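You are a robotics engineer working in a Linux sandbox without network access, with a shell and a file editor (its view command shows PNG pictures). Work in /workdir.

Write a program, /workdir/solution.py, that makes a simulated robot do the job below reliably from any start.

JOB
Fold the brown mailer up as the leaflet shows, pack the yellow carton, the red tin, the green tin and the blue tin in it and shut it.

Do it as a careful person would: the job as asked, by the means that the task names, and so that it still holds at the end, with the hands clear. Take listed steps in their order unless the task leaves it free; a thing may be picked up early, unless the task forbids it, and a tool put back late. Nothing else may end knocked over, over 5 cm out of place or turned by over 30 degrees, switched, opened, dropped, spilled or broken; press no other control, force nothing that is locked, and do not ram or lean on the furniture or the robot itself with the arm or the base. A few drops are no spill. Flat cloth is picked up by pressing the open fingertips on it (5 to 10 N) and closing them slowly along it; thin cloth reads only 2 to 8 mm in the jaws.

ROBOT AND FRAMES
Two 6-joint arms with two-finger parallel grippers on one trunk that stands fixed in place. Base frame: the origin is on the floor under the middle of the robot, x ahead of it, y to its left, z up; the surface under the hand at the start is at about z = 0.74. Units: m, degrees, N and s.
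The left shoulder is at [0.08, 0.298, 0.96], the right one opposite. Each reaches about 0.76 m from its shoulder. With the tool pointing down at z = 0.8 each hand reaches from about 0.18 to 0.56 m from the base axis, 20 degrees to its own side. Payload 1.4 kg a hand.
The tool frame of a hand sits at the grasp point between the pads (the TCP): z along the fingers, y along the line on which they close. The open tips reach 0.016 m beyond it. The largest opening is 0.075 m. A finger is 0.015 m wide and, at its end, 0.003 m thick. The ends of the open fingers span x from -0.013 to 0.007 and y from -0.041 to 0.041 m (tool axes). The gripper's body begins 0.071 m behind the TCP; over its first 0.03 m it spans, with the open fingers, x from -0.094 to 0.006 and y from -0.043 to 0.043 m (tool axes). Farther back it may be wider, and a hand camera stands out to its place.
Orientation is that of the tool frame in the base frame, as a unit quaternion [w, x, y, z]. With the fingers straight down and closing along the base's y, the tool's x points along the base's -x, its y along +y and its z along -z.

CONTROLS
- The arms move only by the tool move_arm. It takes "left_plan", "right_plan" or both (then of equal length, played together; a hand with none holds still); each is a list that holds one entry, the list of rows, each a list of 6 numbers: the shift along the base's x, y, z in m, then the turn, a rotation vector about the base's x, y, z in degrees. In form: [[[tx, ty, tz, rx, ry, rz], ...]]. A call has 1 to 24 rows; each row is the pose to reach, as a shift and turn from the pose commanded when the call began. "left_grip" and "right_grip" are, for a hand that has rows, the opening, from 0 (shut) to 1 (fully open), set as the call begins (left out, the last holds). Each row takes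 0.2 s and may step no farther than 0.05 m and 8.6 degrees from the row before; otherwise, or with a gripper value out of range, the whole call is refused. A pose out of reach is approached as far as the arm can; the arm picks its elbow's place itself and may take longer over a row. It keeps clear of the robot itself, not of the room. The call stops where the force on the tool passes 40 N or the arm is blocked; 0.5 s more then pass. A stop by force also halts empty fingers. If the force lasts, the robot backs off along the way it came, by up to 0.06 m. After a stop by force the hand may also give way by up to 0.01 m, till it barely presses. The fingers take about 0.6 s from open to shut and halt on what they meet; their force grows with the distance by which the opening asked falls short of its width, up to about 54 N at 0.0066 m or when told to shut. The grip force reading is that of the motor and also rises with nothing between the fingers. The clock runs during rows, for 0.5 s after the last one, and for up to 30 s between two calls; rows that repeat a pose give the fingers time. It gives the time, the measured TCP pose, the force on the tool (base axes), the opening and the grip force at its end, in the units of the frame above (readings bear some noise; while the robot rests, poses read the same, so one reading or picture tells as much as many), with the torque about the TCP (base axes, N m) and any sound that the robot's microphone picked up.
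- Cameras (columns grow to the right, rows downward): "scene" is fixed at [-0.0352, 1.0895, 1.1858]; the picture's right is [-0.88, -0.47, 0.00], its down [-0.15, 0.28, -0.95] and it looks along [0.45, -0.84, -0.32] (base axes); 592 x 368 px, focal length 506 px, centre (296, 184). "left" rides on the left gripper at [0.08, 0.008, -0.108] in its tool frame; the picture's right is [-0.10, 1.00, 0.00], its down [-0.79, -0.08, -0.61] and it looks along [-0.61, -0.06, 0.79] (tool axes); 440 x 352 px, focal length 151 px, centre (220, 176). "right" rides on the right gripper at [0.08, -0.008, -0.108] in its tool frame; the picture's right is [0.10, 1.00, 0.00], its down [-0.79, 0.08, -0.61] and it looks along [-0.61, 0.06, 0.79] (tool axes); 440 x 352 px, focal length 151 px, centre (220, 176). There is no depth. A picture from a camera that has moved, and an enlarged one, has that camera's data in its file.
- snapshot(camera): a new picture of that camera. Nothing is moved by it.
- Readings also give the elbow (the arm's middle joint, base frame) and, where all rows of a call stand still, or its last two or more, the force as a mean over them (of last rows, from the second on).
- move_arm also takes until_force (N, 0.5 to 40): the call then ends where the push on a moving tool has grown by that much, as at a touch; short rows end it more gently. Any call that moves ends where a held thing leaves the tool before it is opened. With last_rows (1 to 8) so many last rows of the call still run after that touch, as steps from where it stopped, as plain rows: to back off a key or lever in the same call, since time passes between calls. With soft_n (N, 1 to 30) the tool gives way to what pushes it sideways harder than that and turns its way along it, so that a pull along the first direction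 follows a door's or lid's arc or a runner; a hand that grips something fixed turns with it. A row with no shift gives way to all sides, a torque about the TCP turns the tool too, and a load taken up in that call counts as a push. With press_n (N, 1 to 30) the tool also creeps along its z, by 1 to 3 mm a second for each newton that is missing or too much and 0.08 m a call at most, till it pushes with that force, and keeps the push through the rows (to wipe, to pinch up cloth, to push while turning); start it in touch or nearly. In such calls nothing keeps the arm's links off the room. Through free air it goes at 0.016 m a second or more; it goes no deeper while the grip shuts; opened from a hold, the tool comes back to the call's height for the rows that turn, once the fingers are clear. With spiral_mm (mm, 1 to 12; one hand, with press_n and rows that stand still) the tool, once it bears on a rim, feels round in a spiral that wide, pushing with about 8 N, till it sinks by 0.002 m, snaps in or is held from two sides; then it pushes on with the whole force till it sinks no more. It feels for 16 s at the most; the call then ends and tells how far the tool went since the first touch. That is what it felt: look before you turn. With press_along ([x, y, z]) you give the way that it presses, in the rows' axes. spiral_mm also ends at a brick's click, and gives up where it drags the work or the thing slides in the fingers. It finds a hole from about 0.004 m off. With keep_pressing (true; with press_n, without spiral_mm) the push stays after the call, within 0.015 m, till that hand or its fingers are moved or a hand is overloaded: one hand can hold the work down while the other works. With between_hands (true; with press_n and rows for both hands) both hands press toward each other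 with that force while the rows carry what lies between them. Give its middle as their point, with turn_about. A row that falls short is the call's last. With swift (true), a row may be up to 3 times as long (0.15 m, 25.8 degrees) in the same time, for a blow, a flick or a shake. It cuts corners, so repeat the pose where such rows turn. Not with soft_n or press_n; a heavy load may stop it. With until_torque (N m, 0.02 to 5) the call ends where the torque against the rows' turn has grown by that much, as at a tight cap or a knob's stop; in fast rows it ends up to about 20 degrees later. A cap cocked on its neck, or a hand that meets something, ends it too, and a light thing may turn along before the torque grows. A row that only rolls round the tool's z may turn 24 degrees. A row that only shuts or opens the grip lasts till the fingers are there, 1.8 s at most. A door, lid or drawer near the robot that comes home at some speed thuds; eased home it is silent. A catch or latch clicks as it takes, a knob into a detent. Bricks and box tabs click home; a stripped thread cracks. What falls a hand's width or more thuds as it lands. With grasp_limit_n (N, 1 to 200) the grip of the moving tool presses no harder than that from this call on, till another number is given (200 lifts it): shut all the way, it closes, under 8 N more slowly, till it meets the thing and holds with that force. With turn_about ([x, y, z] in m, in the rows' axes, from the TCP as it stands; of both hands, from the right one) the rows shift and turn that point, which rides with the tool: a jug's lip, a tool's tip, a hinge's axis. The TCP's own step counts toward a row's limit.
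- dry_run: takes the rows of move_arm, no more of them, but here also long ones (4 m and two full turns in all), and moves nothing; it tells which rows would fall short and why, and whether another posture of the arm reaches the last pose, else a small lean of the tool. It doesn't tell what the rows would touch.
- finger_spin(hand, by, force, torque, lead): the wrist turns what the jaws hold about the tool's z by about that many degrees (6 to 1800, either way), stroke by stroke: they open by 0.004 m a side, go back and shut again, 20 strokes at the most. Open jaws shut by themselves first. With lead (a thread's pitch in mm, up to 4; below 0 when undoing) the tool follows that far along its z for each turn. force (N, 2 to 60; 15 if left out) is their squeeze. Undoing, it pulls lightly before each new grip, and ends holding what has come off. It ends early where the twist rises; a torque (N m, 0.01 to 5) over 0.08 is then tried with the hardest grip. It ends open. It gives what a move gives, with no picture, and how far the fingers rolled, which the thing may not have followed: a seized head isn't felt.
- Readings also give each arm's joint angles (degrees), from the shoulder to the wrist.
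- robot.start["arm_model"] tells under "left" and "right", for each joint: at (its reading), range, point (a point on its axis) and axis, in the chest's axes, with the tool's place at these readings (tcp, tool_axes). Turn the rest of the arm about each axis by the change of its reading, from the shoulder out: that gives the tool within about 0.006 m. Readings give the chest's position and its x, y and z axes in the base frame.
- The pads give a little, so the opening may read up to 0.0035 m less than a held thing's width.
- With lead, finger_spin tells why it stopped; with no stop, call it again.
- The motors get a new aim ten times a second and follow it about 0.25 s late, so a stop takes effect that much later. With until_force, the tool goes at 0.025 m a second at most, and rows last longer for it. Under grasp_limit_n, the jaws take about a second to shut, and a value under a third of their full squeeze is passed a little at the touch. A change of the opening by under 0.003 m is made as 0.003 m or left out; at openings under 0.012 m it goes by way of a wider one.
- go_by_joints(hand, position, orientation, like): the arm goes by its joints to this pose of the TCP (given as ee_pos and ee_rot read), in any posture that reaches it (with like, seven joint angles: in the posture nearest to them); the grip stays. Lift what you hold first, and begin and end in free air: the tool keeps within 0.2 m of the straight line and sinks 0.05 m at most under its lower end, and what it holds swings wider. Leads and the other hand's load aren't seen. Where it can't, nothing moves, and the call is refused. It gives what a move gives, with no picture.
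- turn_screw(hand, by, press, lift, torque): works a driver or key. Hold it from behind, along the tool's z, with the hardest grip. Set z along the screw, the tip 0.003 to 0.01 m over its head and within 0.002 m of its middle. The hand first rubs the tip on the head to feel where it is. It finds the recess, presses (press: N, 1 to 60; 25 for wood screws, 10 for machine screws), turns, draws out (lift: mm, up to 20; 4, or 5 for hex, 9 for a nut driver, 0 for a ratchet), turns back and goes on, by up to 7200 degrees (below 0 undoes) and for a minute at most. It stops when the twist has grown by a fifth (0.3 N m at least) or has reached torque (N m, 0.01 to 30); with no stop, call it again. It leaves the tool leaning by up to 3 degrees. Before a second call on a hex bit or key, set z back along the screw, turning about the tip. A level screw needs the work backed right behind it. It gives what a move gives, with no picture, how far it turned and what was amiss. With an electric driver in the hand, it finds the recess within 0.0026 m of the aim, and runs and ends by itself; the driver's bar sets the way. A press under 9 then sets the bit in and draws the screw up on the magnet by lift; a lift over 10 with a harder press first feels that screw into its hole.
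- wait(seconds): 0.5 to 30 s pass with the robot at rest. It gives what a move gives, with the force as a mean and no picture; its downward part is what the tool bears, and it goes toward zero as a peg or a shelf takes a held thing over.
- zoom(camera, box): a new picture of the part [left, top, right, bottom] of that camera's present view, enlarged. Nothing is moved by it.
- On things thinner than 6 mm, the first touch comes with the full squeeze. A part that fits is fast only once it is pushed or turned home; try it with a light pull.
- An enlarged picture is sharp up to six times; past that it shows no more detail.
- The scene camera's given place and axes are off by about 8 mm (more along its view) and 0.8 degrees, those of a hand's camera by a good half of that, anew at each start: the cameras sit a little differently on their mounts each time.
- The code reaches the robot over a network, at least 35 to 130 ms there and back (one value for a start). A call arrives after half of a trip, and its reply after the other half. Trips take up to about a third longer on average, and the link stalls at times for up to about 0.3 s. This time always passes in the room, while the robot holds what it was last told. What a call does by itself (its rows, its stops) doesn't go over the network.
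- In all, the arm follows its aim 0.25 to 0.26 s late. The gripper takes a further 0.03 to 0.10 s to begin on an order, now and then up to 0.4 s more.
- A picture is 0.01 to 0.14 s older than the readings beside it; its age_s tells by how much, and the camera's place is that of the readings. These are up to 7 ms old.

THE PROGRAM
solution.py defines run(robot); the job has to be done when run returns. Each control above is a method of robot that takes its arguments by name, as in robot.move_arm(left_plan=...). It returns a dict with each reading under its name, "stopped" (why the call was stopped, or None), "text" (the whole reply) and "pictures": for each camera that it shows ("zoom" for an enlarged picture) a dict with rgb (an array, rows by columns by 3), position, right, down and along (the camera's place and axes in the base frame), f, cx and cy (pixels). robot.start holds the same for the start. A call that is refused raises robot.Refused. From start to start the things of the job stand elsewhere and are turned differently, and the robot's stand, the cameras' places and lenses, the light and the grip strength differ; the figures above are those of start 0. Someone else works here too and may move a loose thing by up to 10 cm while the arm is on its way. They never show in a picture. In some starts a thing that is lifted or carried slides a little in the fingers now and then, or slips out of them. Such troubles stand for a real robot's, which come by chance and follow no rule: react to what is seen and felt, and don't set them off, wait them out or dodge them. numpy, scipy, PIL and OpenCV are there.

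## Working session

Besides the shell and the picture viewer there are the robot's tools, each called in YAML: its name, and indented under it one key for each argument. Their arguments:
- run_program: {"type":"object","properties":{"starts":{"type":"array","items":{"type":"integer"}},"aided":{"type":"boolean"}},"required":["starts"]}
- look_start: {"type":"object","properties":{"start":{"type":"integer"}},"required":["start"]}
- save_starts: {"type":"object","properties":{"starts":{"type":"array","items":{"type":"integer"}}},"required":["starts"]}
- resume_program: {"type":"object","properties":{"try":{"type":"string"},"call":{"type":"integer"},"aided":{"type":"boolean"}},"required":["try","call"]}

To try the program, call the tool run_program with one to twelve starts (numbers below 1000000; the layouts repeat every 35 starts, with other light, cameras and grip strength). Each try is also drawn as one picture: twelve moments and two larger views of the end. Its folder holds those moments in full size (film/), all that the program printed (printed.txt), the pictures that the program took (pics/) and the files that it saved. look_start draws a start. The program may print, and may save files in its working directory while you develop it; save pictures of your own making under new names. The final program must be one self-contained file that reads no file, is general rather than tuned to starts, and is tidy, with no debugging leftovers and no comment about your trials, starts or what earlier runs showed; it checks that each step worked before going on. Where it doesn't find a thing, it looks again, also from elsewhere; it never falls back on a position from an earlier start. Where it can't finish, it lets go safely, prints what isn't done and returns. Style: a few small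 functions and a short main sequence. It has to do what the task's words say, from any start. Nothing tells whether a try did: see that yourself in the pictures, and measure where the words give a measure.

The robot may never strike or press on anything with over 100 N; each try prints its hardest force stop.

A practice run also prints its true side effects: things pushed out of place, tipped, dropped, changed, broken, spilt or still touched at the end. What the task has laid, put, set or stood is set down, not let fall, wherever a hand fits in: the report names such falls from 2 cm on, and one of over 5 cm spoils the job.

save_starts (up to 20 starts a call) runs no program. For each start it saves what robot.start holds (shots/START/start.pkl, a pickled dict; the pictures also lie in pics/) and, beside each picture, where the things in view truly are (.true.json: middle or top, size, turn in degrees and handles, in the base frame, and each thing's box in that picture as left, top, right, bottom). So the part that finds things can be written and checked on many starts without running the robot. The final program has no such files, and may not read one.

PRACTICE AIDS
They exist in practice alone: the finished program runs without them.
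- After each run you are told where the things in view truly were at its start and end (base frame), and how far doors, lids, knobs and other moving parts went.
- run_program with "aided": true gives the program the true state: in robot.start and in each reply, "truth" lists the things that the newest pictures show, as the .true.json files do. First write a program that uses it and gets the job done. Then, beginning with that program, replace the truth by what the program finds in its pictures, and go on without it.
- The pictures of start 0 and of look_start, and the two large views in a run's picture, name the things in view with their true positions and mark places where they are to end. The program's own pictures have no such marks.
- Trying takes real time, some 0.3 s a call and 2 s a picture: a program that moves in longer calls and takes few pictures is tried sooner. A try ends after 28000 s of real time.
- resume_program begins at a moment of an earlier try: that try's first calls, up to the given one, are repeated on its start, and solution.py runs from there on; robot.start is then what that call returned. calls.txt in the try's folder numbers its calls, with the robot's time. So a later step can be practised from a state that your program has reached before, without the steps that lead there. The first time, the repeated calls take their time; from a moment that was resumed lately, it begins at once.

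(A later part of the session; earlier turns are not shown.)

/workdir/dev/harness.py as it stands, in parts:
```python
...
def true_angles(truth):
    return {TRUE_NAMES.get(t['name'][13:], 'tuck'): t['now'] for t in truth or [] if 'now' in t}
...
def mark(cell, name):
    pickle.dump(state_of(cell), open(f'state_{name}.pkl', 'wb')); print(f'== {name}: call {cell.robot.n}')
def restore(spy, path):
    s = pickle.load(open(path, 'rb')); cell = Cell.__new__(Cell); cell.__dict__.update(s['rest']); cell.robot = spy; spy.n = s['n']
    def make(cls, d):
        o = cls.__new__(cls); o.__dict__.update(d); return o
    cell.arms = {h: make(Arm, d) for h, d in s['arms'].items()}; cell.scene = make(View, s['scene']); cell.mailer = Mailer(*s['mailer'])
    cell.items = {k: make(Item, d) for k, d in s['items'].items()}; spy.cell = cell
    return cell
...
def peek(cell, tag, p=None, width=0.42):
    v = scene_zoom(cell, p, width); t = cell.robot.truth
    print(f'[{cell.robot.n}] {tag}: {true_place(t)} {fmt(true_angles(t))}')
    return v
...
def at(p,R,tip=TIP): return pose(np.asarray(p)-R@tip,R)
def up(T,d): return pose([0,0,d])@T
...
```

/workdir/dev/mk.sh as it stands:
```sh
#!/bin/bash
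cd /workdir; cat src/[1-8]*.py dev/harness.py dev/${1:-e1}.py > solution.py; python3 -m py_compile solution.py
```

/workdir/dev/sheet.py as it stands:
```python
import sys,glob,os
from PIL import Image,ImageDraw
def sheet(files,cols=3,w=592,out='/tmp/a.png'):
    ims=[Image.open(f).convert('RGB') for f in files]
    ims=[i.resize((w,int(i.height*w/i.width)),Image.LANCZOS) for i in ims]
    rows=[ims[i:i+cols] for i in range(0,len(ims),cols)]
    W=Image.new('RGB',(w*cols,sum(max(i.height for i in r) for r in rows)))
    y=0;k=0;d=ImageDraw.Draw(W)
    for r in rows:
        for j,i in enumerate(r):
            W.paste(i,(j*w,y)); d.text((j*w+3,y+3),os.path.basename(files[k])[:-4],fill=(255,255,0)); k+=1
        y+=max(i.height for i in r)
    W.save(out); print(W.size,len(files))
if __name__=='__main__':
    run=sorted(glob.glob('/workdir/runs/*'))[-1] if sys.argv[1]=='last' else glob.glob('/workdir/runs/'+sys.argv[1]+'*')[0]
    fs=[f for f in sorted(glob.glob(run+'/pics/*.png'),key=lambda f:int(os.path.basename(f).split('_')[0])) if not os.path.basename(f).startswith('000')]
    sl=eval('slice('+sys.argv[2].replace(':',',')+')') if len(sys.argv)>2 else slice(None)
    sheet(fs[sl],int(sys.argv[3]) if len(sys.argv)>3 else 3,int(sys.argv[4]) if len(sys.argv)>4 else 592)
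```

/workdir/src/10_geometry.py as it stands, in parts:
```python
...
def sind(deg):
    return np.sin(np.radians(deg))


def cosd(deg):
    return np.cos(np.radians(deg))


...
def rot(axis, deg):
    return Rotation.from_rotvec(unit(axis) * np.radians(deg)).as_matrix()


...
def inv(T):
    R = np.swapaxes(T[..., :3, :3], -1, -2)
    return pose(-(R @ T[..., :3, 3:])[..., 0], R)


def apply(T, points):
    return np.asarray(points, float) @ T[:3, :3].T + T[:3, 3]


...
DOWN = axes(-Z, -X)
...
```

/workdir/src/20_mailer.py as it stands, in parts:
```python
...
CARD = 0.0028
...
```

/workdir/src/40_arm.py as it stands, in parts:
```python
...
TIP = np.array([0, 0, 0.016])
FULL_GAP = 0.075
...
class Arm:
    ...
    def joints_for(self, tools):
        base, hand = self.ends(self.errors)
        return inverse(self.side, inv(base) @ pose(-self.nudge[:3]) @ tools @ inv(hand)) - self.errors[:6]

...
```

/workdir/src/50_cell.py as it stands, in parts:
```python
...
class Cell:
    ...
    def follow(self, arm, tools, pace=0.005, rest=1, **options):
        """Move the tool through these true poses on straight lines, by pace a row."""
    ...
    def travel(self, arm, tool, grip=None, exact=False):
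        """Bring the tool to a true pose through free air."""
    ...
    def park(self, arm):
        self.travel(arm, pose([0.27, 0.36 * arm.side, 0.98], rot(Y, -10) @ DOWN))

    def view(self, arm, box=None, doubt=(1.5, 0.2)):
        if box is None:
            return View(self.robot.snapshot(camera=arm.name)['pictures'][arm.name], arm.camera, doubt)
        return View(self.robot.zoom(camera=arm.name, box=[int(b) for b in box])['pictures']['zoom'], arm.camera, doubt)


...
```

```bash
cd /workdir && cat > dev/e2.py <<'EOF'
def experiment(spy):
    cell = restore(spy,'/workdir/runs/012_start14/state_held.pkl')
    L,Rr=cell.arms['left'],cell.arms['right']
    M=cell.mailer.place; RM=M[:3,:3]
    T=at(apply(M,[0.02,0.07,CARD+0.001]),RM@rot(X,-30)@DOWN)
    cell.follow(L,[up(T,-0.010)],pace=0.005,rest=2); print(L.force)
    for tilt,inter in ((-15,0.012),(-2,0.012),(-25,0.012)):
        R=RM@rot(Y,tilt)@rot(Z,90)@DOWN
        r0=0.0646+0.003
        def P(a,r,z=0): return at(apply(M,[-0.064-r*cosd(a),-0.03,r*sind(a)+z]),R)
        cell.travel(Rr,P(0,r0+0.008,0.02),0,exact=True)
        for nm,T in [('down',P(0,r0+0.006,-0.0005)),('in',P(0,r0-inter,-0.0005))]+[(a,P(a,r0-inter)) for a in (2,4,6,8,12,16,20)]:
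            why=cell.follow(Rr,[T],pace=0.002,rest=2); print(nm,Rr.force,(apply(inv(M)@Rr.tool,TIP)*1000),why)
            if nm in (4,8,12): peek(cell,'lift',apply(M,[-0.1,-0.03,0.02]),0.25)
        peek(cell,'lift',apply(M,[-0.1,-0.03,0.02]),0.25)
        if true_angles(spy.truth).get('front',0)>5: break
    mark(cell,'a')
EOF
dev/mk.sh e2
```

```text
(no output)
```

resume_program:
  try: "012_start14"
  call: 59
  aided: true

```text
start 14: the program ran to its end; ended at 184 s after 50 calls; force stops 0; side effects: mailer is still touched; picture: runs/013_start14/film.png
truly, at the start (base frame, m): brown mailer middle [0.372, 0.043, 0.741], turned -92.0 degrees; yellow carton middle [0.529, -0.175, 0.751], turned -54.0 degrees; brown mailer inside top [0.376, 0.043, 0.743], turned -92.0 degrees; red tin middle [0.313, 0.359, 0.75], turned 120.0 degrees; green tin middle [0.526, 0.245, 0.75], turned -123.0 degrees; blue tin middle [0.27, -0.25, 0.75], turned -76.0 degrees; brown mailer right front ear middle [0.272, -0.082, 0.741], turned to -0.0 degrees (shut 90.0, open 0.0); brown mailer right outer wall middle [0.367, -0.093, 0.741], turned to 0.0 degrees (shut 90.0, open 0.0); brown mailer front wall middle [0.276, 0.047, 0.741], turned to 0.0 degrees (shut 90.0, open 0.0); brown mailer right wall top middle [0.365, -0.129, 0.741], turned to 0.0 degrees (shut 90.0, open 0.0); brown mailer right inner wall middle [0.364, -0.164, 0.741], turned to 0.0 degrees (shut 90.0, open 0.0); brown mailer left front ear middle [0.282, 0.175, 0.741], turned to -0.0 degrees (shut 90.0, open 0.0); brown mailer left outer wall middle [0.378, 0.179, 0.741], turned to 0.0 degrees (shut 90.0, open 0.0); brown mailer left wall top middle [0.379, 0.215, 0.741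], turned to 0.0 degrees (shut 90.0, open 0.0); brown mailer right back ear middle [0.462, -0.089, 0.741], turned to 0.0 degrees (shut 90.0, open 0.0); brown mailer left inner wall middle [0.381, 0.25, 0.741], turned to 0.0 degrees (shut 90.0, open 0.0)
truly, at the end (base frame, m): brown mailer middle [0.398, 0.01, 0.741], turned -89.0 degrees; yellow carton middle [0.533, -0.179, 0.751], turned -55.0 degrees; brown mailer inside top [0.402, 0.01, 0.743], turned -89.0 degrees; red tin middle [0.313, 0.359, 0.75], turned 120.0 degrees; green tin middle [0.526, 0.245, 0.75], turned -123.0 degrees; blue tin middle [0.27, -0.25, 0.75], turned -76.0 degrees; brown mailer front wall middle [0.302, 0.008, 0.742], turned to 0.9 degrees (shut 90.0, open 0.0); brown mailer left outer wall middle [0.396, 0.146, 0.741], turned to 0.0 degrees (shut 90.0, open 0.0); brown mailer left back ear middle [0.491, 0.14, 0.742], turned to 0.0 degrees (shut 90.0, open 0.0); brown mailer left wall top middle [0.395, 0.182, 0.742], turned to -0.0 degrees (shut 90.0, open 0.0); brown mailer back wall middle [0.495, 0.012, 0.741], turned to 0.0 degrees (shut 90.0, open 0.0); brown mailer right front ear middle [0.305, -0.12, 0.742], turned to 0.0 degrees (shut 90.0, open 0.0); brown mailer left front ear middle [0.3, 0.137, 0.742], turned to 0.0 degrees (shut 90.0, open 0.0); brown mailer left inner wall middle [0.394, 0.217, 0.742], turned to -0.0 degrees (shut 90.0, open 0.0); brown mailer left lid wing middle [0.588, 0.13, 0.742], turned to 0.0 degrees (shut 90.0, open 0.0); brown mailer right outer wall middle [0.4, -0.126, 0.741], turned to 0.0 degrees (shut 90.0, open 0.0)
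truly, parts that move: brown mailer right front ear turns from 90 (shut) to 0 (open) degrees: -0 at the start, -0 to -0 on the way, 0 at the end; brown mailer right outer wall turns from 90 (shut) to 0 (open) degrees: 0 at the start, 0 to 0 on the way, 0 at the end; brown mailer front wall turns from 90 (shut) to 0 (open) degrees: 0 at the start, 0 to 1.5 on the way, 0.9 at the end; brown mailer right wall top turns from 90 (shut) to 0 (open) degrees: 0 at the start, 0 to 0 on the way, -0 at the end; brown mailer right inner wall turns from 90 (shut) to 0 (open) degrees: 0 at the start, 0 to 0 on the way, 0 at the end; brown mailer left front ear turns from 90 (shut) to 0 (open) degrees: -0 at the start, -0 to -0 on the way, 0 at the end; brown mailer left outer wall turns from 90 (shut) to 0 (open) degrees: 0 at the start, 0 to 0 on the way, 0 at the end; brown mailer left wall top turns from 90 (shut) to 0 (open) degrees: 0 at the start, 0 to 0 on the way, -0 at the end
[-1.6  4.4 11.3]
down [-1.4  0.5  3.4] [-137.   -31.     1.1] None
in [-7.5 -2.   7.7] [-129.1  -32.4    0.6] None
2 [-3.3 -0.9  2. ] [-127.5  -34.4    1.1] None
4 [-2.2 -1.3  0.8] [-127.3  -34.1    1.4] None
[69] lift: [395.  12.  -1. 741.   0.] 
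6 [ 0.   2.5 -2.8] [-126.8  -34.6    2.3] None
8 [-1.4  0.9 -2.8] [-120.6  -33.7    6. ] None
[72] lift: [396.  12.   0. 741.   0.] 
12 [ 0.7  2.3 -1.9] [-118.6  -31.4    9.1] None
[74] lift: [396.  12.   0. 741.   0.] 
16 [ 0.2  0.2 -2.4] [-117.4  -31.    13.4] None
20 [ 0.7  1.8 -2.3] [-116.   -30.8   17.3] None
[77] lift: [396.  12.   0. 741.   0.] 
down [-0.4  0.9  1.6] [-137.9  -29.8    0.9] None
in [-6.2 -3.3  3.1] [-126.4  -31.9    0.4] None
2 [-0.6  2.8 -0.2] [-126.4  -31.7    0.9] None
4 [-1.3  2.4 -3. ] [-126.3  -31.7    1.3] None
[86] lift: [397.  11.   0. 741.   0.] 
6 [-0.8  0.7 -2. ] [-126.   -32.1    3. ] None
8 [-1.7 -0.6 -1.3] [-121.4  -32.     5.8] None
[89] lift: [397.  11.   0. 741.   0.] 
12 [ 0.4  0.9 -2.1] [-118.9  -29.8    9.5] None
[91] lift: [397.  11.   0. 741.   0.] 
16 [ 0.1  2.2 -2.9] [-118.   -29.8   13.4] None
20 [ 0.1  0.3 -2.9] [-116.5  -29.9   17.3] None
[94] lift: [397.  11.   0. 741.   0.] 
down [-3.  -3.   4.3] [-137.6  -28.8    1.5] None
in [-13.5   1.6  15.5] [-134.3  -30.8    0.7] None
2 [-1.7 -0.1  4.4] [-125.3  -30.4    1.6] None
4 [-0.8  3.8 -0.7] [-125.3  -30.2    2.1] None
[101] lift: [397.  10.   1. 741.   0.] 
6 [-2.1  2.9 -2. ] [-124.7  -30.6    2.2] None
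8 [-1.1  2.9 -3.2] [-124.7  -31.     4.4] None
[104] lift: [398.  10.   1. 741.   0.] 
12 [-0.2  0.5 -3.1] [-119.8  -29.7    9.3] None
[106] lift: [398.  10.   1. 741.   0.] 
16 [-0.3  0.1 -2.7] [-118.4  -28.2   13.7] None
20 [ 0.  -0.1 -3. ] [-116.5  -28.1   17. ] None
[109] lift: [398.  10.   1. 741.   0.] 
== a: call 109
```

```bash
cd /workdir && cat > dev/e2.py <<'EOF'
def experiment(spy):
    cell = restore(spy,'/workdir/runs/012_start14/state_held.pkl')
    L,Rr=cell.arms['left'],cell.arms['right']
    M=cell.mailer.place; RM=M[:3,:3]
    cell.follow(L,[up(L.tool,0.05)],pace=0.02)
    cell.park(L)
    c=apply(M,[-0.1,0.03,0.02])
    # one hand: inner finger on the base, outer finger beyond the edge
    arm=Rr
    inner=np.array([0,-0.039,0.016])
    def P(a,z=0,du=0):
        R=RM@rot(Y,a)@rot(Z,90)@DOWN
        s=np.sign((R@Y)@(RM@X))
        return at(apply(M,[-0.055+du,0.03,CARD+z]),R,np.array([0,0.039*s,0.016]))
    cell.travel(arm,P(-2,0.02),FULL_GAP,exact=True)
    cell.follow(arm,[P(-2,-0.006)],pace=0.004,rest=2); print(arm.force,(apply(inv(M)@arm.tool,TIP)*1000))
    peek(cell,'down',c,0.25)
    cell.view(arm)
    cell.follow(arm,[P(-2,-0.006)],grip=0.060,rest=5,grasp_limit_n=6); print(arm.force,arm.gap,(apply(inv(M)@arm.tool,TIP)*1000))
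    peek(cell,'squeezed',c,0.25)
    for a in (2,6,12,20):
        why=cell.follow(arm,[P(a,-0.006)],pace=0.004,rest=1); print(a,arm.force,arm.gap,(apply(inv(M)@arm.tool,TIP)*1000),why)
        peek(cell,'roll',c,0.25)
    mark(cell,'a')
EOF
dev/mk.sh e2
```

```text
(no output)
```

resume_program:
  try: "012_start14"
  call: 59
  aided: true

```text
start 14: the program ran to its end; ended at 145 s after 19 calls; force stops 0; side effects: mailer is still touched; picture: runs/014_start14/film.png
truly, at the start (base frame, m): brown mailer middle [0.372, 0.043, 0.741], turned -92.0 degrees; yellow carton middle [0.529, -0.175, 0.751], turned -54.0 degrees; brown mailer inside top [0.376, 0.043, 0.743], turned -92.0 degrees; red tin middle [0.313, 0.359, 0.75], turned 120.0 degrees; green tin middle [0.526, 0.245, 0.75], turned -123.0 degrees; blue tin middle [0.27, -0.25, 0.75], turned -76.0 degrees; brown mailer right front ear middle [0.272, -0.082, 0.741], turned to -0.0 degrees (shut 90.0, open 0.0); brown mailer right outer wall middle [0.367, -0.093, 0.741], turned to 0.0 degrees (shut 90.0, open 0.0); brown mailer front wall middle [0.276, 0.047, 0.741], turned to 0.0 degrees (shut 90.0, open 0.0); brown mailer right wall top middle [0.365, -0.129, 0.741], turned to 0.0 degrees (shut 90.0, open 0.0); brown mailer right inner wall middle [0.364, -0.164, 0.741], turned to 0.0 degrees (shut 90.0, open 0.0); brown mailer left front ear middle [0.282, 0.175, 0.741], turned to -0.0 degrees (shut 90.0, open 0.0); brown mailer left outer wall middle [0.378, 0.179, 0.741], turned to 0.0 degrees (shut 90.0, open 0.0); brown mailer left wall top middle [0.379, 0.215, 0.741], turned to 0.0 degrees (shut 90.0, open 0.0); brown mailer right back ear middle [0.462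, -0.089, 0.741], turned to 0.0 degrees (shut 90.0, open 0.0); brown mailer left inner wall middle [0.381, 0.25, 0.741], turned to 0.0 degrees (shut 90.0, open 0.0)
truly, at the end (base frame, m): brown mailer middle [0.393, 0.016, 0.741], turned -91.0 degrees; yellow carton middle [0.529, -0.175, 0.751], turned -54.0 degrees; brown mailer inside top [0.397, 0.016, 0.743], turned -91.0 degrees; red tin middle [0.313, 0.359, 0.75], turned 120.0 degrees; green tin middle [0.526, 0.245, 0.75], turned -123.0 degrees; blue tin middle [0.27, -0.25, 0.75], turned -76.0 degrees; brown mailer front wall middle [0.297, 0.019, 0.742], turned to 0.1 degrees (shut 90.0, open 0.0); brown mailer left front ear middle [0.301, 0.147, 0.742], turned to 0.0 degrees (shut 90.0, open 0.0); brown mailer left outer wall middle [0.396, 0.152, 0.742], turned to 0.0 degrees (shut 90.0, open 0.0); brown mailer right front ear middle [0.295, -0.11, 0.742], turned to 0.0 degrees (shut 90.0, open 0.0); brown mailer left wall top middle [0.397, 0.188, 0.742], turned to 0.0 degrees (shut 90.0, open 0.0); brown mailer back wall middle [0.49, 0.014, 0.742], turned to -0.0 degrees (shut 90.0, open 0.0); brown mailer right outer wall middle [0.39, -0.12, 0.742], turned to 0.0 degrees (shut 90.0, open 0.0); brown mailer left inner wall middle [0.398, 0.223, 0.742], turned to -0.0 degrees (shut 90.0, open 0.0); brown mailer left back ear middle [0.491, 0.143, 0.742], turned to 0.0 degrees (shut 90.0, open 0.0); brown mailer right wall top middle [0.389, -0.156, 0.742], turned to -0.0 degrees (shut 90.0, open 0.0)
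truly, parts that move: brown mailer right front ear turns from 90 (shut) to 0 (open) degrees: -0 at the start, -0 to -0 on the way, 0 at the end; brown mailer right outer wall turns from 90 (shut) to 0 (open) degrees: 0 at the start, 0 to 0 on the way, 0 at the end; brown mailer front wall turns from 90 (shut) to 0 (open) degrees: 0 at the start, 0 to 14.2 on the way, 0.1 at the end; brown mailer right wall top turns from 90 (shut) to 0 (open) degrees: 0 at the start, 0 to 0 on the way, -0 at the end; brown mailer right inner wall turns from 90 (shut) to 0 (open) degrees: 0 at the start, 0 to 0 on the way, -0 at the end; brown mailer left front ear turns from 90 (shut) to 0 (open) degrees: -0 at the start, -0 to -0 on the way, 0 at the end; brown mailer left outer wall turns from 90 (shut) to 0 (open) degrees: 0 at the start, 0 to 0 on the way, 0 at the end; brown mailer left wall top turns from 90 (shut) to 0 (open) degrees: 0 at the start, 0 to 0 on the way, 0 at the end
[-1.8 -1.9 12.3] [-92.8  28.9   0.5]
[67] down: [394.  16.  -1. 741.   0.] 
[-2.5 -1.5 11.7] 0.0725 [-92.5  28.7   0.4]
[70] squeezed: [393.  16.  -1. 741.   0.] 
2 [-5.3 -2.8  9.7] 0.0698 [-93.1  29.    2.6] None
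[72] roll: [394.  16.  -1. 741.   0.] front=3
6 [-5.7 -3.5  9.7] 0.0697 [-92.8  28.9   5.1] None
[74] roll: [394.  16.  -1. 741.   0.] front=8
12 [-6.7 -3.7  8.5] 0.0695 [-92.1  29.    9.3] None
[76] roll: [394.  16.  -1. 741.   0.] front=14
20 [1.1 0.8 6.9] 0.0589 [-89.9  29.   13.5] None
[78] roll: [393.  16.  -1. 741.   0.] 
== a: call 78
```

```bash
cd /workdir && cat > dev/e2.py <<'EOF'
def experiment(spy):
    cell = restore(spy,'/workdir/runs/012_start14/state_held.pkl')
    L,Rr=cell.arms['left'],cell.arms['right']
    M=cell.mailer.place; RM=M[:3,:3]
    cell.follow(L,[up(L.tool,0.05)],pace=0.02)
    cell.park(L)
    c=apply(M,[-0.06,0.03,0.03])
    arm=Rr
    def P(a,z=0,du=0):
        R=RM@rot(Y,a)@rot(X,25)@rot(Z,90)@DOWN
        s=np.sign((R@Y)@(RM@X))
        return at(apply(M,[-0.055+du,-0.06,CARD+z+0.0025]),R,np.array([0,0.039*s,0.016]))
    print(arm.joints_for(P(0)),P(0)[:3,2])
    cell.travel(arm,P(-2,0.02),FULL_GAP,exact=True)
    cell.follow(arm,[P(-2,-0.008)],pace=0.004,rest=2); print(arm.force,(apply(inv(M)@arm.tool,TIP)*1000))
    def Q(a,r,lean=15):
        R=RM@rot(Y,-lean)@rot(X,-25)@rot(Z,-90)@DOWN
        return at(apply(M,[-0.064-r*cosd(a)-0.004*sind(a),0.07,r*sind(a)+0.004*(1-cosd(a))*0+0.004]),R)
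    print(L.joints_for(Q(0,0.08)))
    cell.travel(L,up(Q(0,0.074),0.0),0,exact=True)
    cell.follow(arm,[P(-2,-0.008)],grip=0.055,rest=5,grasp_limit_n=9); print(arm.force,arm.gap,(apply(inv(M)@arm.tool,TIP)*1000))
    for a in (12,):
        why=cell.follow(arm,[P(a,-0.008)],pace=0.004,rest=1); print(a,arm.force,arm.gap,(apply(inv(M)@arm.tool,TIP)*1000),why)
        peek(cell,'roll',c,0.3)
    cell.follow(L,[Q(0,0.054)],pace=0.004); peek(cell,'under',c,0.3)
    cell.follow(arm,[P(12,-0.008)],grip=FULL_GAP,rest=3); peek(cell,'opened',c,0.3)
    cell.follow(arm,[P(12,0.05)],pace=0.02); peek(cell,'off',c,0.3)
    T=at(apply(M,[0.03,-0.03,CARD+0.003]),RM@rot(X,35)@rot(Z,90)@DOWN)
    cell.follow(arm,[up(T,0.05)],grip=0,pace=0.02,grasp_limit_n=200); cell.follow(arm,[up(T,-0.009)],pace=0.01); print(arm.force)
    peek(cell,'held',c,0.3)
    mark(cell,'a')
    for a in (20,35,20,5):
        why=cell.follow(L,[Q(a,0.054)],pace=0.004,rest=2); print(a,L.force,why); peek(cell,'raise',c,0.3)
EOF
dev/mk.sh e2
```

```text
(no output)
```

resume_program:
  try: "012_start14"
  call: 59
  aided: true

```text
start 14: the program ran to its end; ended at 164 s after 28 calls; force stops 0; side effects: mailer is still touched; picture: runs/015_start14/film.png
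truly, at the start (base frame, m): brown mailer middle [0.372, 0.043, 0.741], turned -92.0 degrees; yellow carton middle [0.529, -0.175, 0.751], turned -54.0 degrees; brown mailer inside top [0.376, 0.043, 0.743], turned -92.0 degrees; red tin middle [0.313, 0.359, 0.75], turned 120.0 degrees; green tin middle [0.526, 0.245, 0.75], turned -123.0 degrees; blue tin middle [0.27, -0.25, 0.75], turned -76.0 degrees; brown mailer right front ear middle [0.272, -0.082, 0.741], turned to -0.0 degrees (shut 90.0, open 0.0); brown mailer right outer wall middle [0.367, -0.093, 0.741], turned to 0.0 degrees (shut 90.0, open 0.0); brown mailer front wall middle [0.276, 0.047, 0.741], turned to 0.0 degrees (shut 90.0, open 0.0); brown mailer right wall top middle [0.365, -0.129, 0.741], turned to 0.0 degrees (shut 90.0, open 0.0); brown mailer right inner wall middle [0.364, -0.164, 0.741], turned to 0.0 degrees (shut 90.0, open 0.0); brown mailer left front ear middle [0.282, 0.175, 0.741], turned to -0.0 degrees (shut 90.0, open 0.0); brown mailer left outer wall middle [0.378, 0.179, 0.741], turned to 0.0 degrees (shut 90.0, open 0.0); brown mailer left wall top middle [0.379, 0.215, 0.741], turned to 0.0 degrees (shut 90.0, open 0.0); brown mailer right back ear middle [0.462, -0.089, 0.741], turned to 0.0 degrees (shut 90.0, open 0.0); brown mailer left inner wall middle [0.381, 0.25, 0.741], turned to 0.0 degrees (shut 90.0, open 0.0)
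truly, at the end (base frame, m): brown mailer middle [0.397, 0.018, 0.741], turned -93.0 degrees; yellow carton middle [0.529, -0.175, 0.751], turned -54.0 degrees; brown mailer inside top [0.401, 0.018, 0.743], turned -93.0 degrees; red tin middle [0.313, 0.359, 0.75], turned 120.0 degrees; green tin middle [0.526, 0.245, 0.75], turned -123.0 degrees; blue tin middle [0.27, -0.25, 0.75], turned -76.0 degrees; brown mailer left front ear middle [0.309, 0.152, 0.743], turned to -0.0 degrees (shut 90.0, open 0.0); brown mailer front wall middle [0.301, 0.023, 0.743], turned to 2.9 degrees (shut 90.0, open 0.0); brown mailer back wall middle [0.494, 0.013, 0.741], turned to 0.0 degrees (shut 90.0, open 0.0); brown mailer right outer wall middle [0.39, -0.117, 0.742], turned to 0.1 degrees (shut 90.0, open 0.0); brown mailer right back ear middle [0.486, -0.115, 0.742], turned to 0.2 degrees (shut 90.0, open 0.0); brown mailer right wall top middle [0.388, -0.153, 0.742], turned to -0.0 degrees (shut 90.0, open 0.0); brown mailer left outer wall middle [0.404, 0.154, 0.742], turned to 0.0 degrees (shut 90.0, open 0.0); brown mailer right front ear middle [0.296, -0.105, 0.743], turned to 0.0 degrees (shut 90.0, open 0.0); brown mailer left wall top middle [0.406, 0.19, 0.742], turned to -0.0 degrees (shut 90.0, open 0.0); brown mailer lid middle [0.589, 0.008, 0.742], turned to -0.0 degrees (shut 90.0, open 0.0)
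truly, parts that move: brown mailer right front ear turns from 90 (shut) to 0 (open) degrees: -0 at the start, -0 to -0 on the way, 0 at the end; brown mailer right outer wall turns from 90 (shut) to 0 (open) degrees: 0 at the start, 0 to 0.4 on the way, 0.1 at the end; brown mailer front wall turns from 90 (shut) to 0 (open) degrees: 0 at the start, 0 to 15.6 on the way, 2.9 at the end; brown mailer right wall top turns from 90 (shut) to 0 (open) degrees: 0 at the start, 0 to 0 on the way, -0 at the end; brown mailer right inner wall turns from 90 (shut) to 0 (open) degrees: 0 at the start, 0 to 0 on the way, -0 at the end; brown mailer left front ear turns from 90 (shut) to 0 (open) degrees: -0 at the start, -0 to -0 on the way, -0 at the end; brown mailer left outer wall turns from 90 (shut) to 0 (open) degrees: 0 at the start, 0 to 0.1 on the way, 0 at the end; brown mailer left wall top turns from 90 (shut) to 0 (open) degrees: 0 at the start, 0 to 0 on the way, -0 at the end
[ 44.5  26.5 127.5   5.4  72.9 -42.4] [ 0.   0.4 -0.9]
[-4.6 -7.7 29.4] [-94.  -60.1   1.7]
[ 49.9  14.  154.8 -17.4  83.7 -41.1]
[-5.7 -7.  29.4] 0.074 [-93.7 -59.9   2. ]
12 [-5.  -4.  19.2] 0.0733 [-91.8 -59.6  11.1] None
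[70] roll: [394.  17.  -2. 741.   0.] front=16
[72] under: [395.  16.  -2. 741.   0.] front=6
[74] opened: [395.  16.  -2. 741.   0.] front=4
[76] off: [395.  16.  -2. 742.   0.] front=4
[-5.7 -7.5 18.5]
[79] held: [396.  17.  -2. 741.   0.] front=3
== a: call 79
20 [-0.5 -0.5 -3.9] None
[81] raise: [397.  18.  -3. 741.   0.] front=3
35 [-1.6 -0.9 -3. ] None
[83] raise: [397.  18.  -3. 741.   0.] front=3
20 [0.7 0.2 2.3] None
[85] raise: [397.  18.  -3. 741.   0.] front=3
5 [1.7 0.2 2.8] None
[87] raise: [397.  18.  -3. 741.   0.] front=3
```

```bash
cd /workdir && ls runs | tail -3 && ls runs/015_start14/pics | tail -12 && python3 dev/sheet.py last -9: 3 592
```

```text
013_start14
014_start14
015_start14
100_zoom.json
100_zoom.png
104_zoom.json
104_zoom.png
106_zoom.json
106_zoom.png
108_zoom.json
108_zoom.png
110_zoom.json
110_zoom.png
113_zoom.json
113_zoom.pngTraceback (most recent call last):
    fh = fp.fileno()
         ^^^^^^^^^
AttributeError: '_idat' object has no attribute 'fileno'

During handling of the above exception, another exception occurred:

Traceback (most recent call last):
  File "/workdir/dev/sheet.py", line 18, in <module>
    sheet(fs[sl],int(sys.argv[3]) if len(sys.argv)>3 else 3,int(sys.argv[4]) if len(sys.argv)>4 else 592)
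    ~~~~~^^^^^^^^^^^^^^^^^^^^^^^^^^^^^^^^^^^^^^^^^^^^^^^^^^^^^^^^^^^^^^^^^^^^^^^^^^^^^^^^^^^^^^^^^^^^^^^^
  File "/workdir/dev/sheet.py", line 13, in sheet
    W.save(out); print(W.size,len(files))
    ~~~~~~^^^^^
ValueError: cannot write empty image
```

View /tmp/a.png

```bash
cd /workdir && sed -i "s/sl=eval('slice('+sys.argv\[2\].replace(':',',')+')')/sl=slice(*[int(p) if p else None for p in sys.argv[2].split(':')])/" dev/sheet.py && python3 dev/sheet.py last -9: 3 592
```

```text
(1776, 1104) 9
```

View /tmp/a.png

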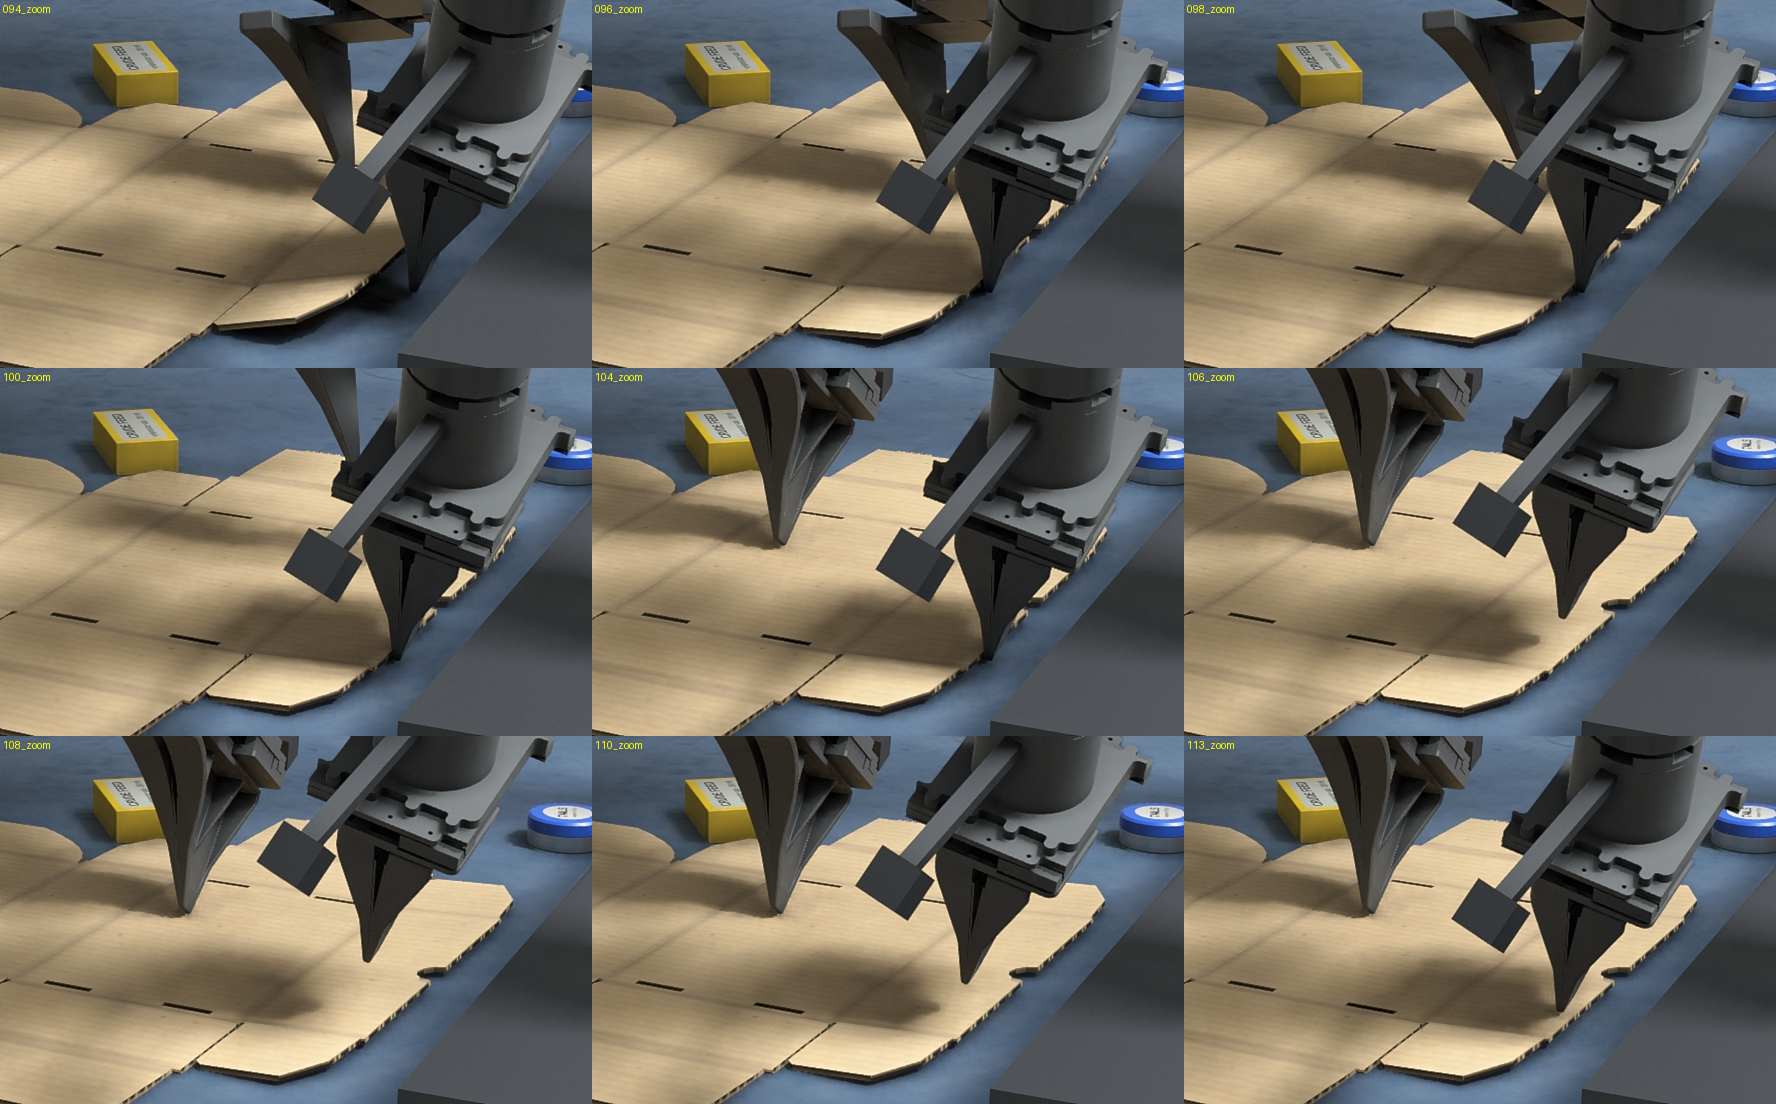

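```bash
cd /workdir && cat > dev/e2.py <<'EOF'
def experiment(spy):
    cell = restore(spy,'/workdir/runs/012_start14/state_held.pkl')
    L,Rr=cell.arms['left'],cell.arms['right']
    M=cell.mailer.place; RM=M[:3,:3]
    cell.follow(L,[up(L.tool,0.05)],pace=0.02)
    cell.park(L)
    c=apply(M,[-0.06,0.03,0.03])
    arm=Rr
    def P(a,z=0,u=-0.055,gap=0.075,v=0.03):
        R=RM@rot(Y,a)@rot(Z,90)@DOWN
        s=np.sign((R@Y)@(RM@X))
        return at(apply(M,[u,v,CARD+z]),R,np.array([0,(gap/2+0.003)*s,0.016]))
    cell.travel(arm,P(-2,0.02),FULL_GAP,exact=True)
    cell.follow(arm,[P(-2,-0.007)],pace=0.004,rest=2); print(arm.force,(apply(inv(M)@arm.tool,TIP)*1000))
    cell.follow(arm,[P(-2,-0.007)],grip=0.055,rest=5,grasp_limit_n=10); print(arm.force,arm.gap,(apply(inv(M)@arm.tool,TIP)*1000))
    for a in (10,20,30,40):
        why=cell.follow(arm,[P(a,-0.007,gap=0.071)],pace=0.005,rest=1); print(a,arm.force,arm.gap,(apply(inv(M)@arm.tool,TIP)*1000),why)
        peek(cell,'roll',c,0.3)
    cell.follow(arm,[P(40,-0.007,gap=0.075)],grip=FULL_GAP,rest=3); peek(cell,'opened',c,0.3)
    cell.follow(arm,[P(40,0.05,u=-0.06)],pace=0.01); peek(cell,'off',c,0.3)
    spy.wait(seconds=10); peek(cell,'wait',c,0.3)
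    mark(cell,'a')
EOF
dev/mk.sh e2
```

```text
(no output)
```

resume_program:
  try: "012_start14"
  call: 59
  aided: true

```text
start 14: the program ran to its end; ended at 156 s after 20 calls; force stops 0; side effects: none; picture: runs/016_start14/film.png
truly, at the start (base frame, m): brown mailer middle [0.372, 0.043, 0.741], turned -92.0 degrees; yellow carton middle [0.529, -0.175, 0.751], turned -54.0 degrees; brown mailer inside top [0.376, 0.043, 0.743], turned -92.0 degrees; red tin middle [0.313, 0.359, 0.75], turned 120.0 degrees; green tin middle [0.526, 0.245, 0.75], turned -123.0 degrees; blue tin middle [0.27, -0.25, 0.75], turned -76.0 degrees; brown mailer right front ear middle [0.272, -0.082, 0.741], turned to -0.0 degrees (shut 90.0, open 0.0); brown mailer right outer wall middle [0.367, -0.093, 0.741], turned to 0.0 degrees (shut 90.0, open 0.0); brown mailer front wall middle [0.276, 0.047, 0.741], turned to 0.0 degrees (shut 90.0, open 0.0); brown mailer right wall top middle [0.365, -0.129, 0.741], turned to 0.0 degrees (shut 90.0, open 0.0); brown mailer right inner wall middle [0.364, -0.164, 0.741], turned to 0.0 degrees (shut 90.0, open 0.0); brown mailer left front ear middle [0.282, 0.175, 0.741], turned to -0.0 degrees (shut 90.0, open 0.0); brown mailer left outer wall middle [0.378, 0.179, 0.741], turned to 0.0 degrees (shut 90.0, open 0.0); brown mailer left wall top middle [0.379, 0.215, 0.741], turned to 0.0 degrees (shut 90.0, open 0.0); brown mailer right back ear middle [0.462, -0.089, 0.741], turned to 0.0 degrees (shut 90.0, open 0.0); brown mailer left inner wall middle [0.381, 0.25, 0.741], turned to 0.0 degrees (shut 90.0, open 0.0)
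truly, at the end (base frame, m): brown mailer middle [0.394, 0.016, 0.742], turned -91.0 degrees; yellow carton middle [0.529, -0.175, 0.751], turned -54.0 degrees; brown mailer inside top [0.398, 0.016, 0.743], turned -91.0 degrees; red tin middle [0.313, 0.359, 0.75], turned 120.0 degrees; green tin middle [0.526, 0.245, 0.75], turned -123.0 degrees; blue tin middle [0.27, -0.25, 0.75], turned -76.0 degrees; brown mailer front wall middle [0.298, 0.019, 0.745], turned to 6.5 degrees (shut 90.0, open 0.0); brown mailer left front ear middle [0.302, 0.147, 0.745], turned to 0.0 degrees (shut 90.0, open 0.0); brown mailer right front ear middle [0.296, -0.11, 0.745], turned to 0.0 degrees (shut 90.0, open 0.0); brown mailer left outer wall middle [0.397, 0.152, 0.742], turned to 0.1 degrees (shut 90.0, open 0.0); brown mailer left wall top middle [0.398, 0.188, 0.742], turned to -0.0 degrees (shut 90.0, open 0.0); brown mailer right outer wall middle [0.391, -0.12, 0.742], turned to 0.0 degrees (shut 90.0, open 0.0); brown mailer back wall middle [0.491, 0.014, 0.742], turned to -0.0 degrees (shut 90.0, open 0.0); brown mailer left inner wall middle [0.399, 0.223, 0.742], turned to -0.0 degrees (shut 90.0, open 0.0); brown mailer right wall top middle [0.39, -0.156, 0.742], turned to 0.0 degrees (shut 90.0, open 0.0); brown mailer left back ear middle [0.492, 0.142, 0.742], turned to 0.0 degrees (shut 90.0, open 0.0)
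truly, parts that move: brown mailer right front ear turns from 90 (shut) to 0 (open) degrees: -0 at the start, -0 to -0 on the way, 0 at the end; brown mailer right outer wall turns from 90 (shut) to 0 (open) degrees: 0 at the start, 0 to 0 on the way, 0 at the end; brown mailer front wall turns from 90 (shut) to 0 (open) degrees: 0 at the start, 0 to 22 on the way, 6.5 at the end; brown mailer right wall top turns from 90 (shut) to 0 (open) degrees: 0 at the start, 0 to 0 on the way, 0 at the end; brown mailer right inner wall turns from 90 (shut) to 0 (open) degrees: 0 at the start, 0 to 0 on the way, -0 at the end; brown mailer left front ear turns from 90 (shut) to 0 (open) degrees: -0 at the start, -0 to -0 on the way, 0 at the end; brown mailer left outer wall turns from 90 (shut) to 0 (open) degrees: 0 at the start, 0 to 0.1 on the way, 0.1 at the end; brown mailer left wall top turns from 90 (shut) to 0 (open) degrees: 0 at the start, 0 to 0 on the way, -0 at the end
[-1.2 -1.2 13.8] [-96.5  28.8   0.4]
[-1.7  4.2 12.3] 0.0643 [-97.6  27.8   0.8]
10 [-6.8 -3.4  8.2] 0.0614 [-96.8  28.1   8.3] None
[67] roll: [393.  16.  -1. 741.   0.] front=12
20 [-6.3 -4.3  7.5] 0.0614 [-95.7  28.2  14. ] None
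[69] roll: [393.  16.  -1. 741.   0.] front=22
30 [-4.7 -5.6  0.8] 0.0551 [-93.1  23.   43.7] right hand out of reach, approached as far as the arm can: row 4 (row 4: joint 4 at its end (1 is at the shoulder); short by 0.033 m and 2.0 degrees)
[71] roll: [394.  16.  -1. 742.   0.] front=6
40 [-6.3 -6.6 -0.4] 0.0551 [-92.2  24.2  41.5] right hand out of reach, approached as far as the arm can: row 1 (row 1: joint 4 at its end (1 is at the shoulder); short by 0.003 m and 1.0 degrees)
[73] roll: [394.  16.  -1. 742.   0.] front=6
[75] opened: [394.  16.  -1. 742.   0.] front=6
[77] off: [394.  16.  -1. 742.   0.] front=6
[79] wait: [394.  16.  -1. 742.   0.] front=6
== a: call 79
```

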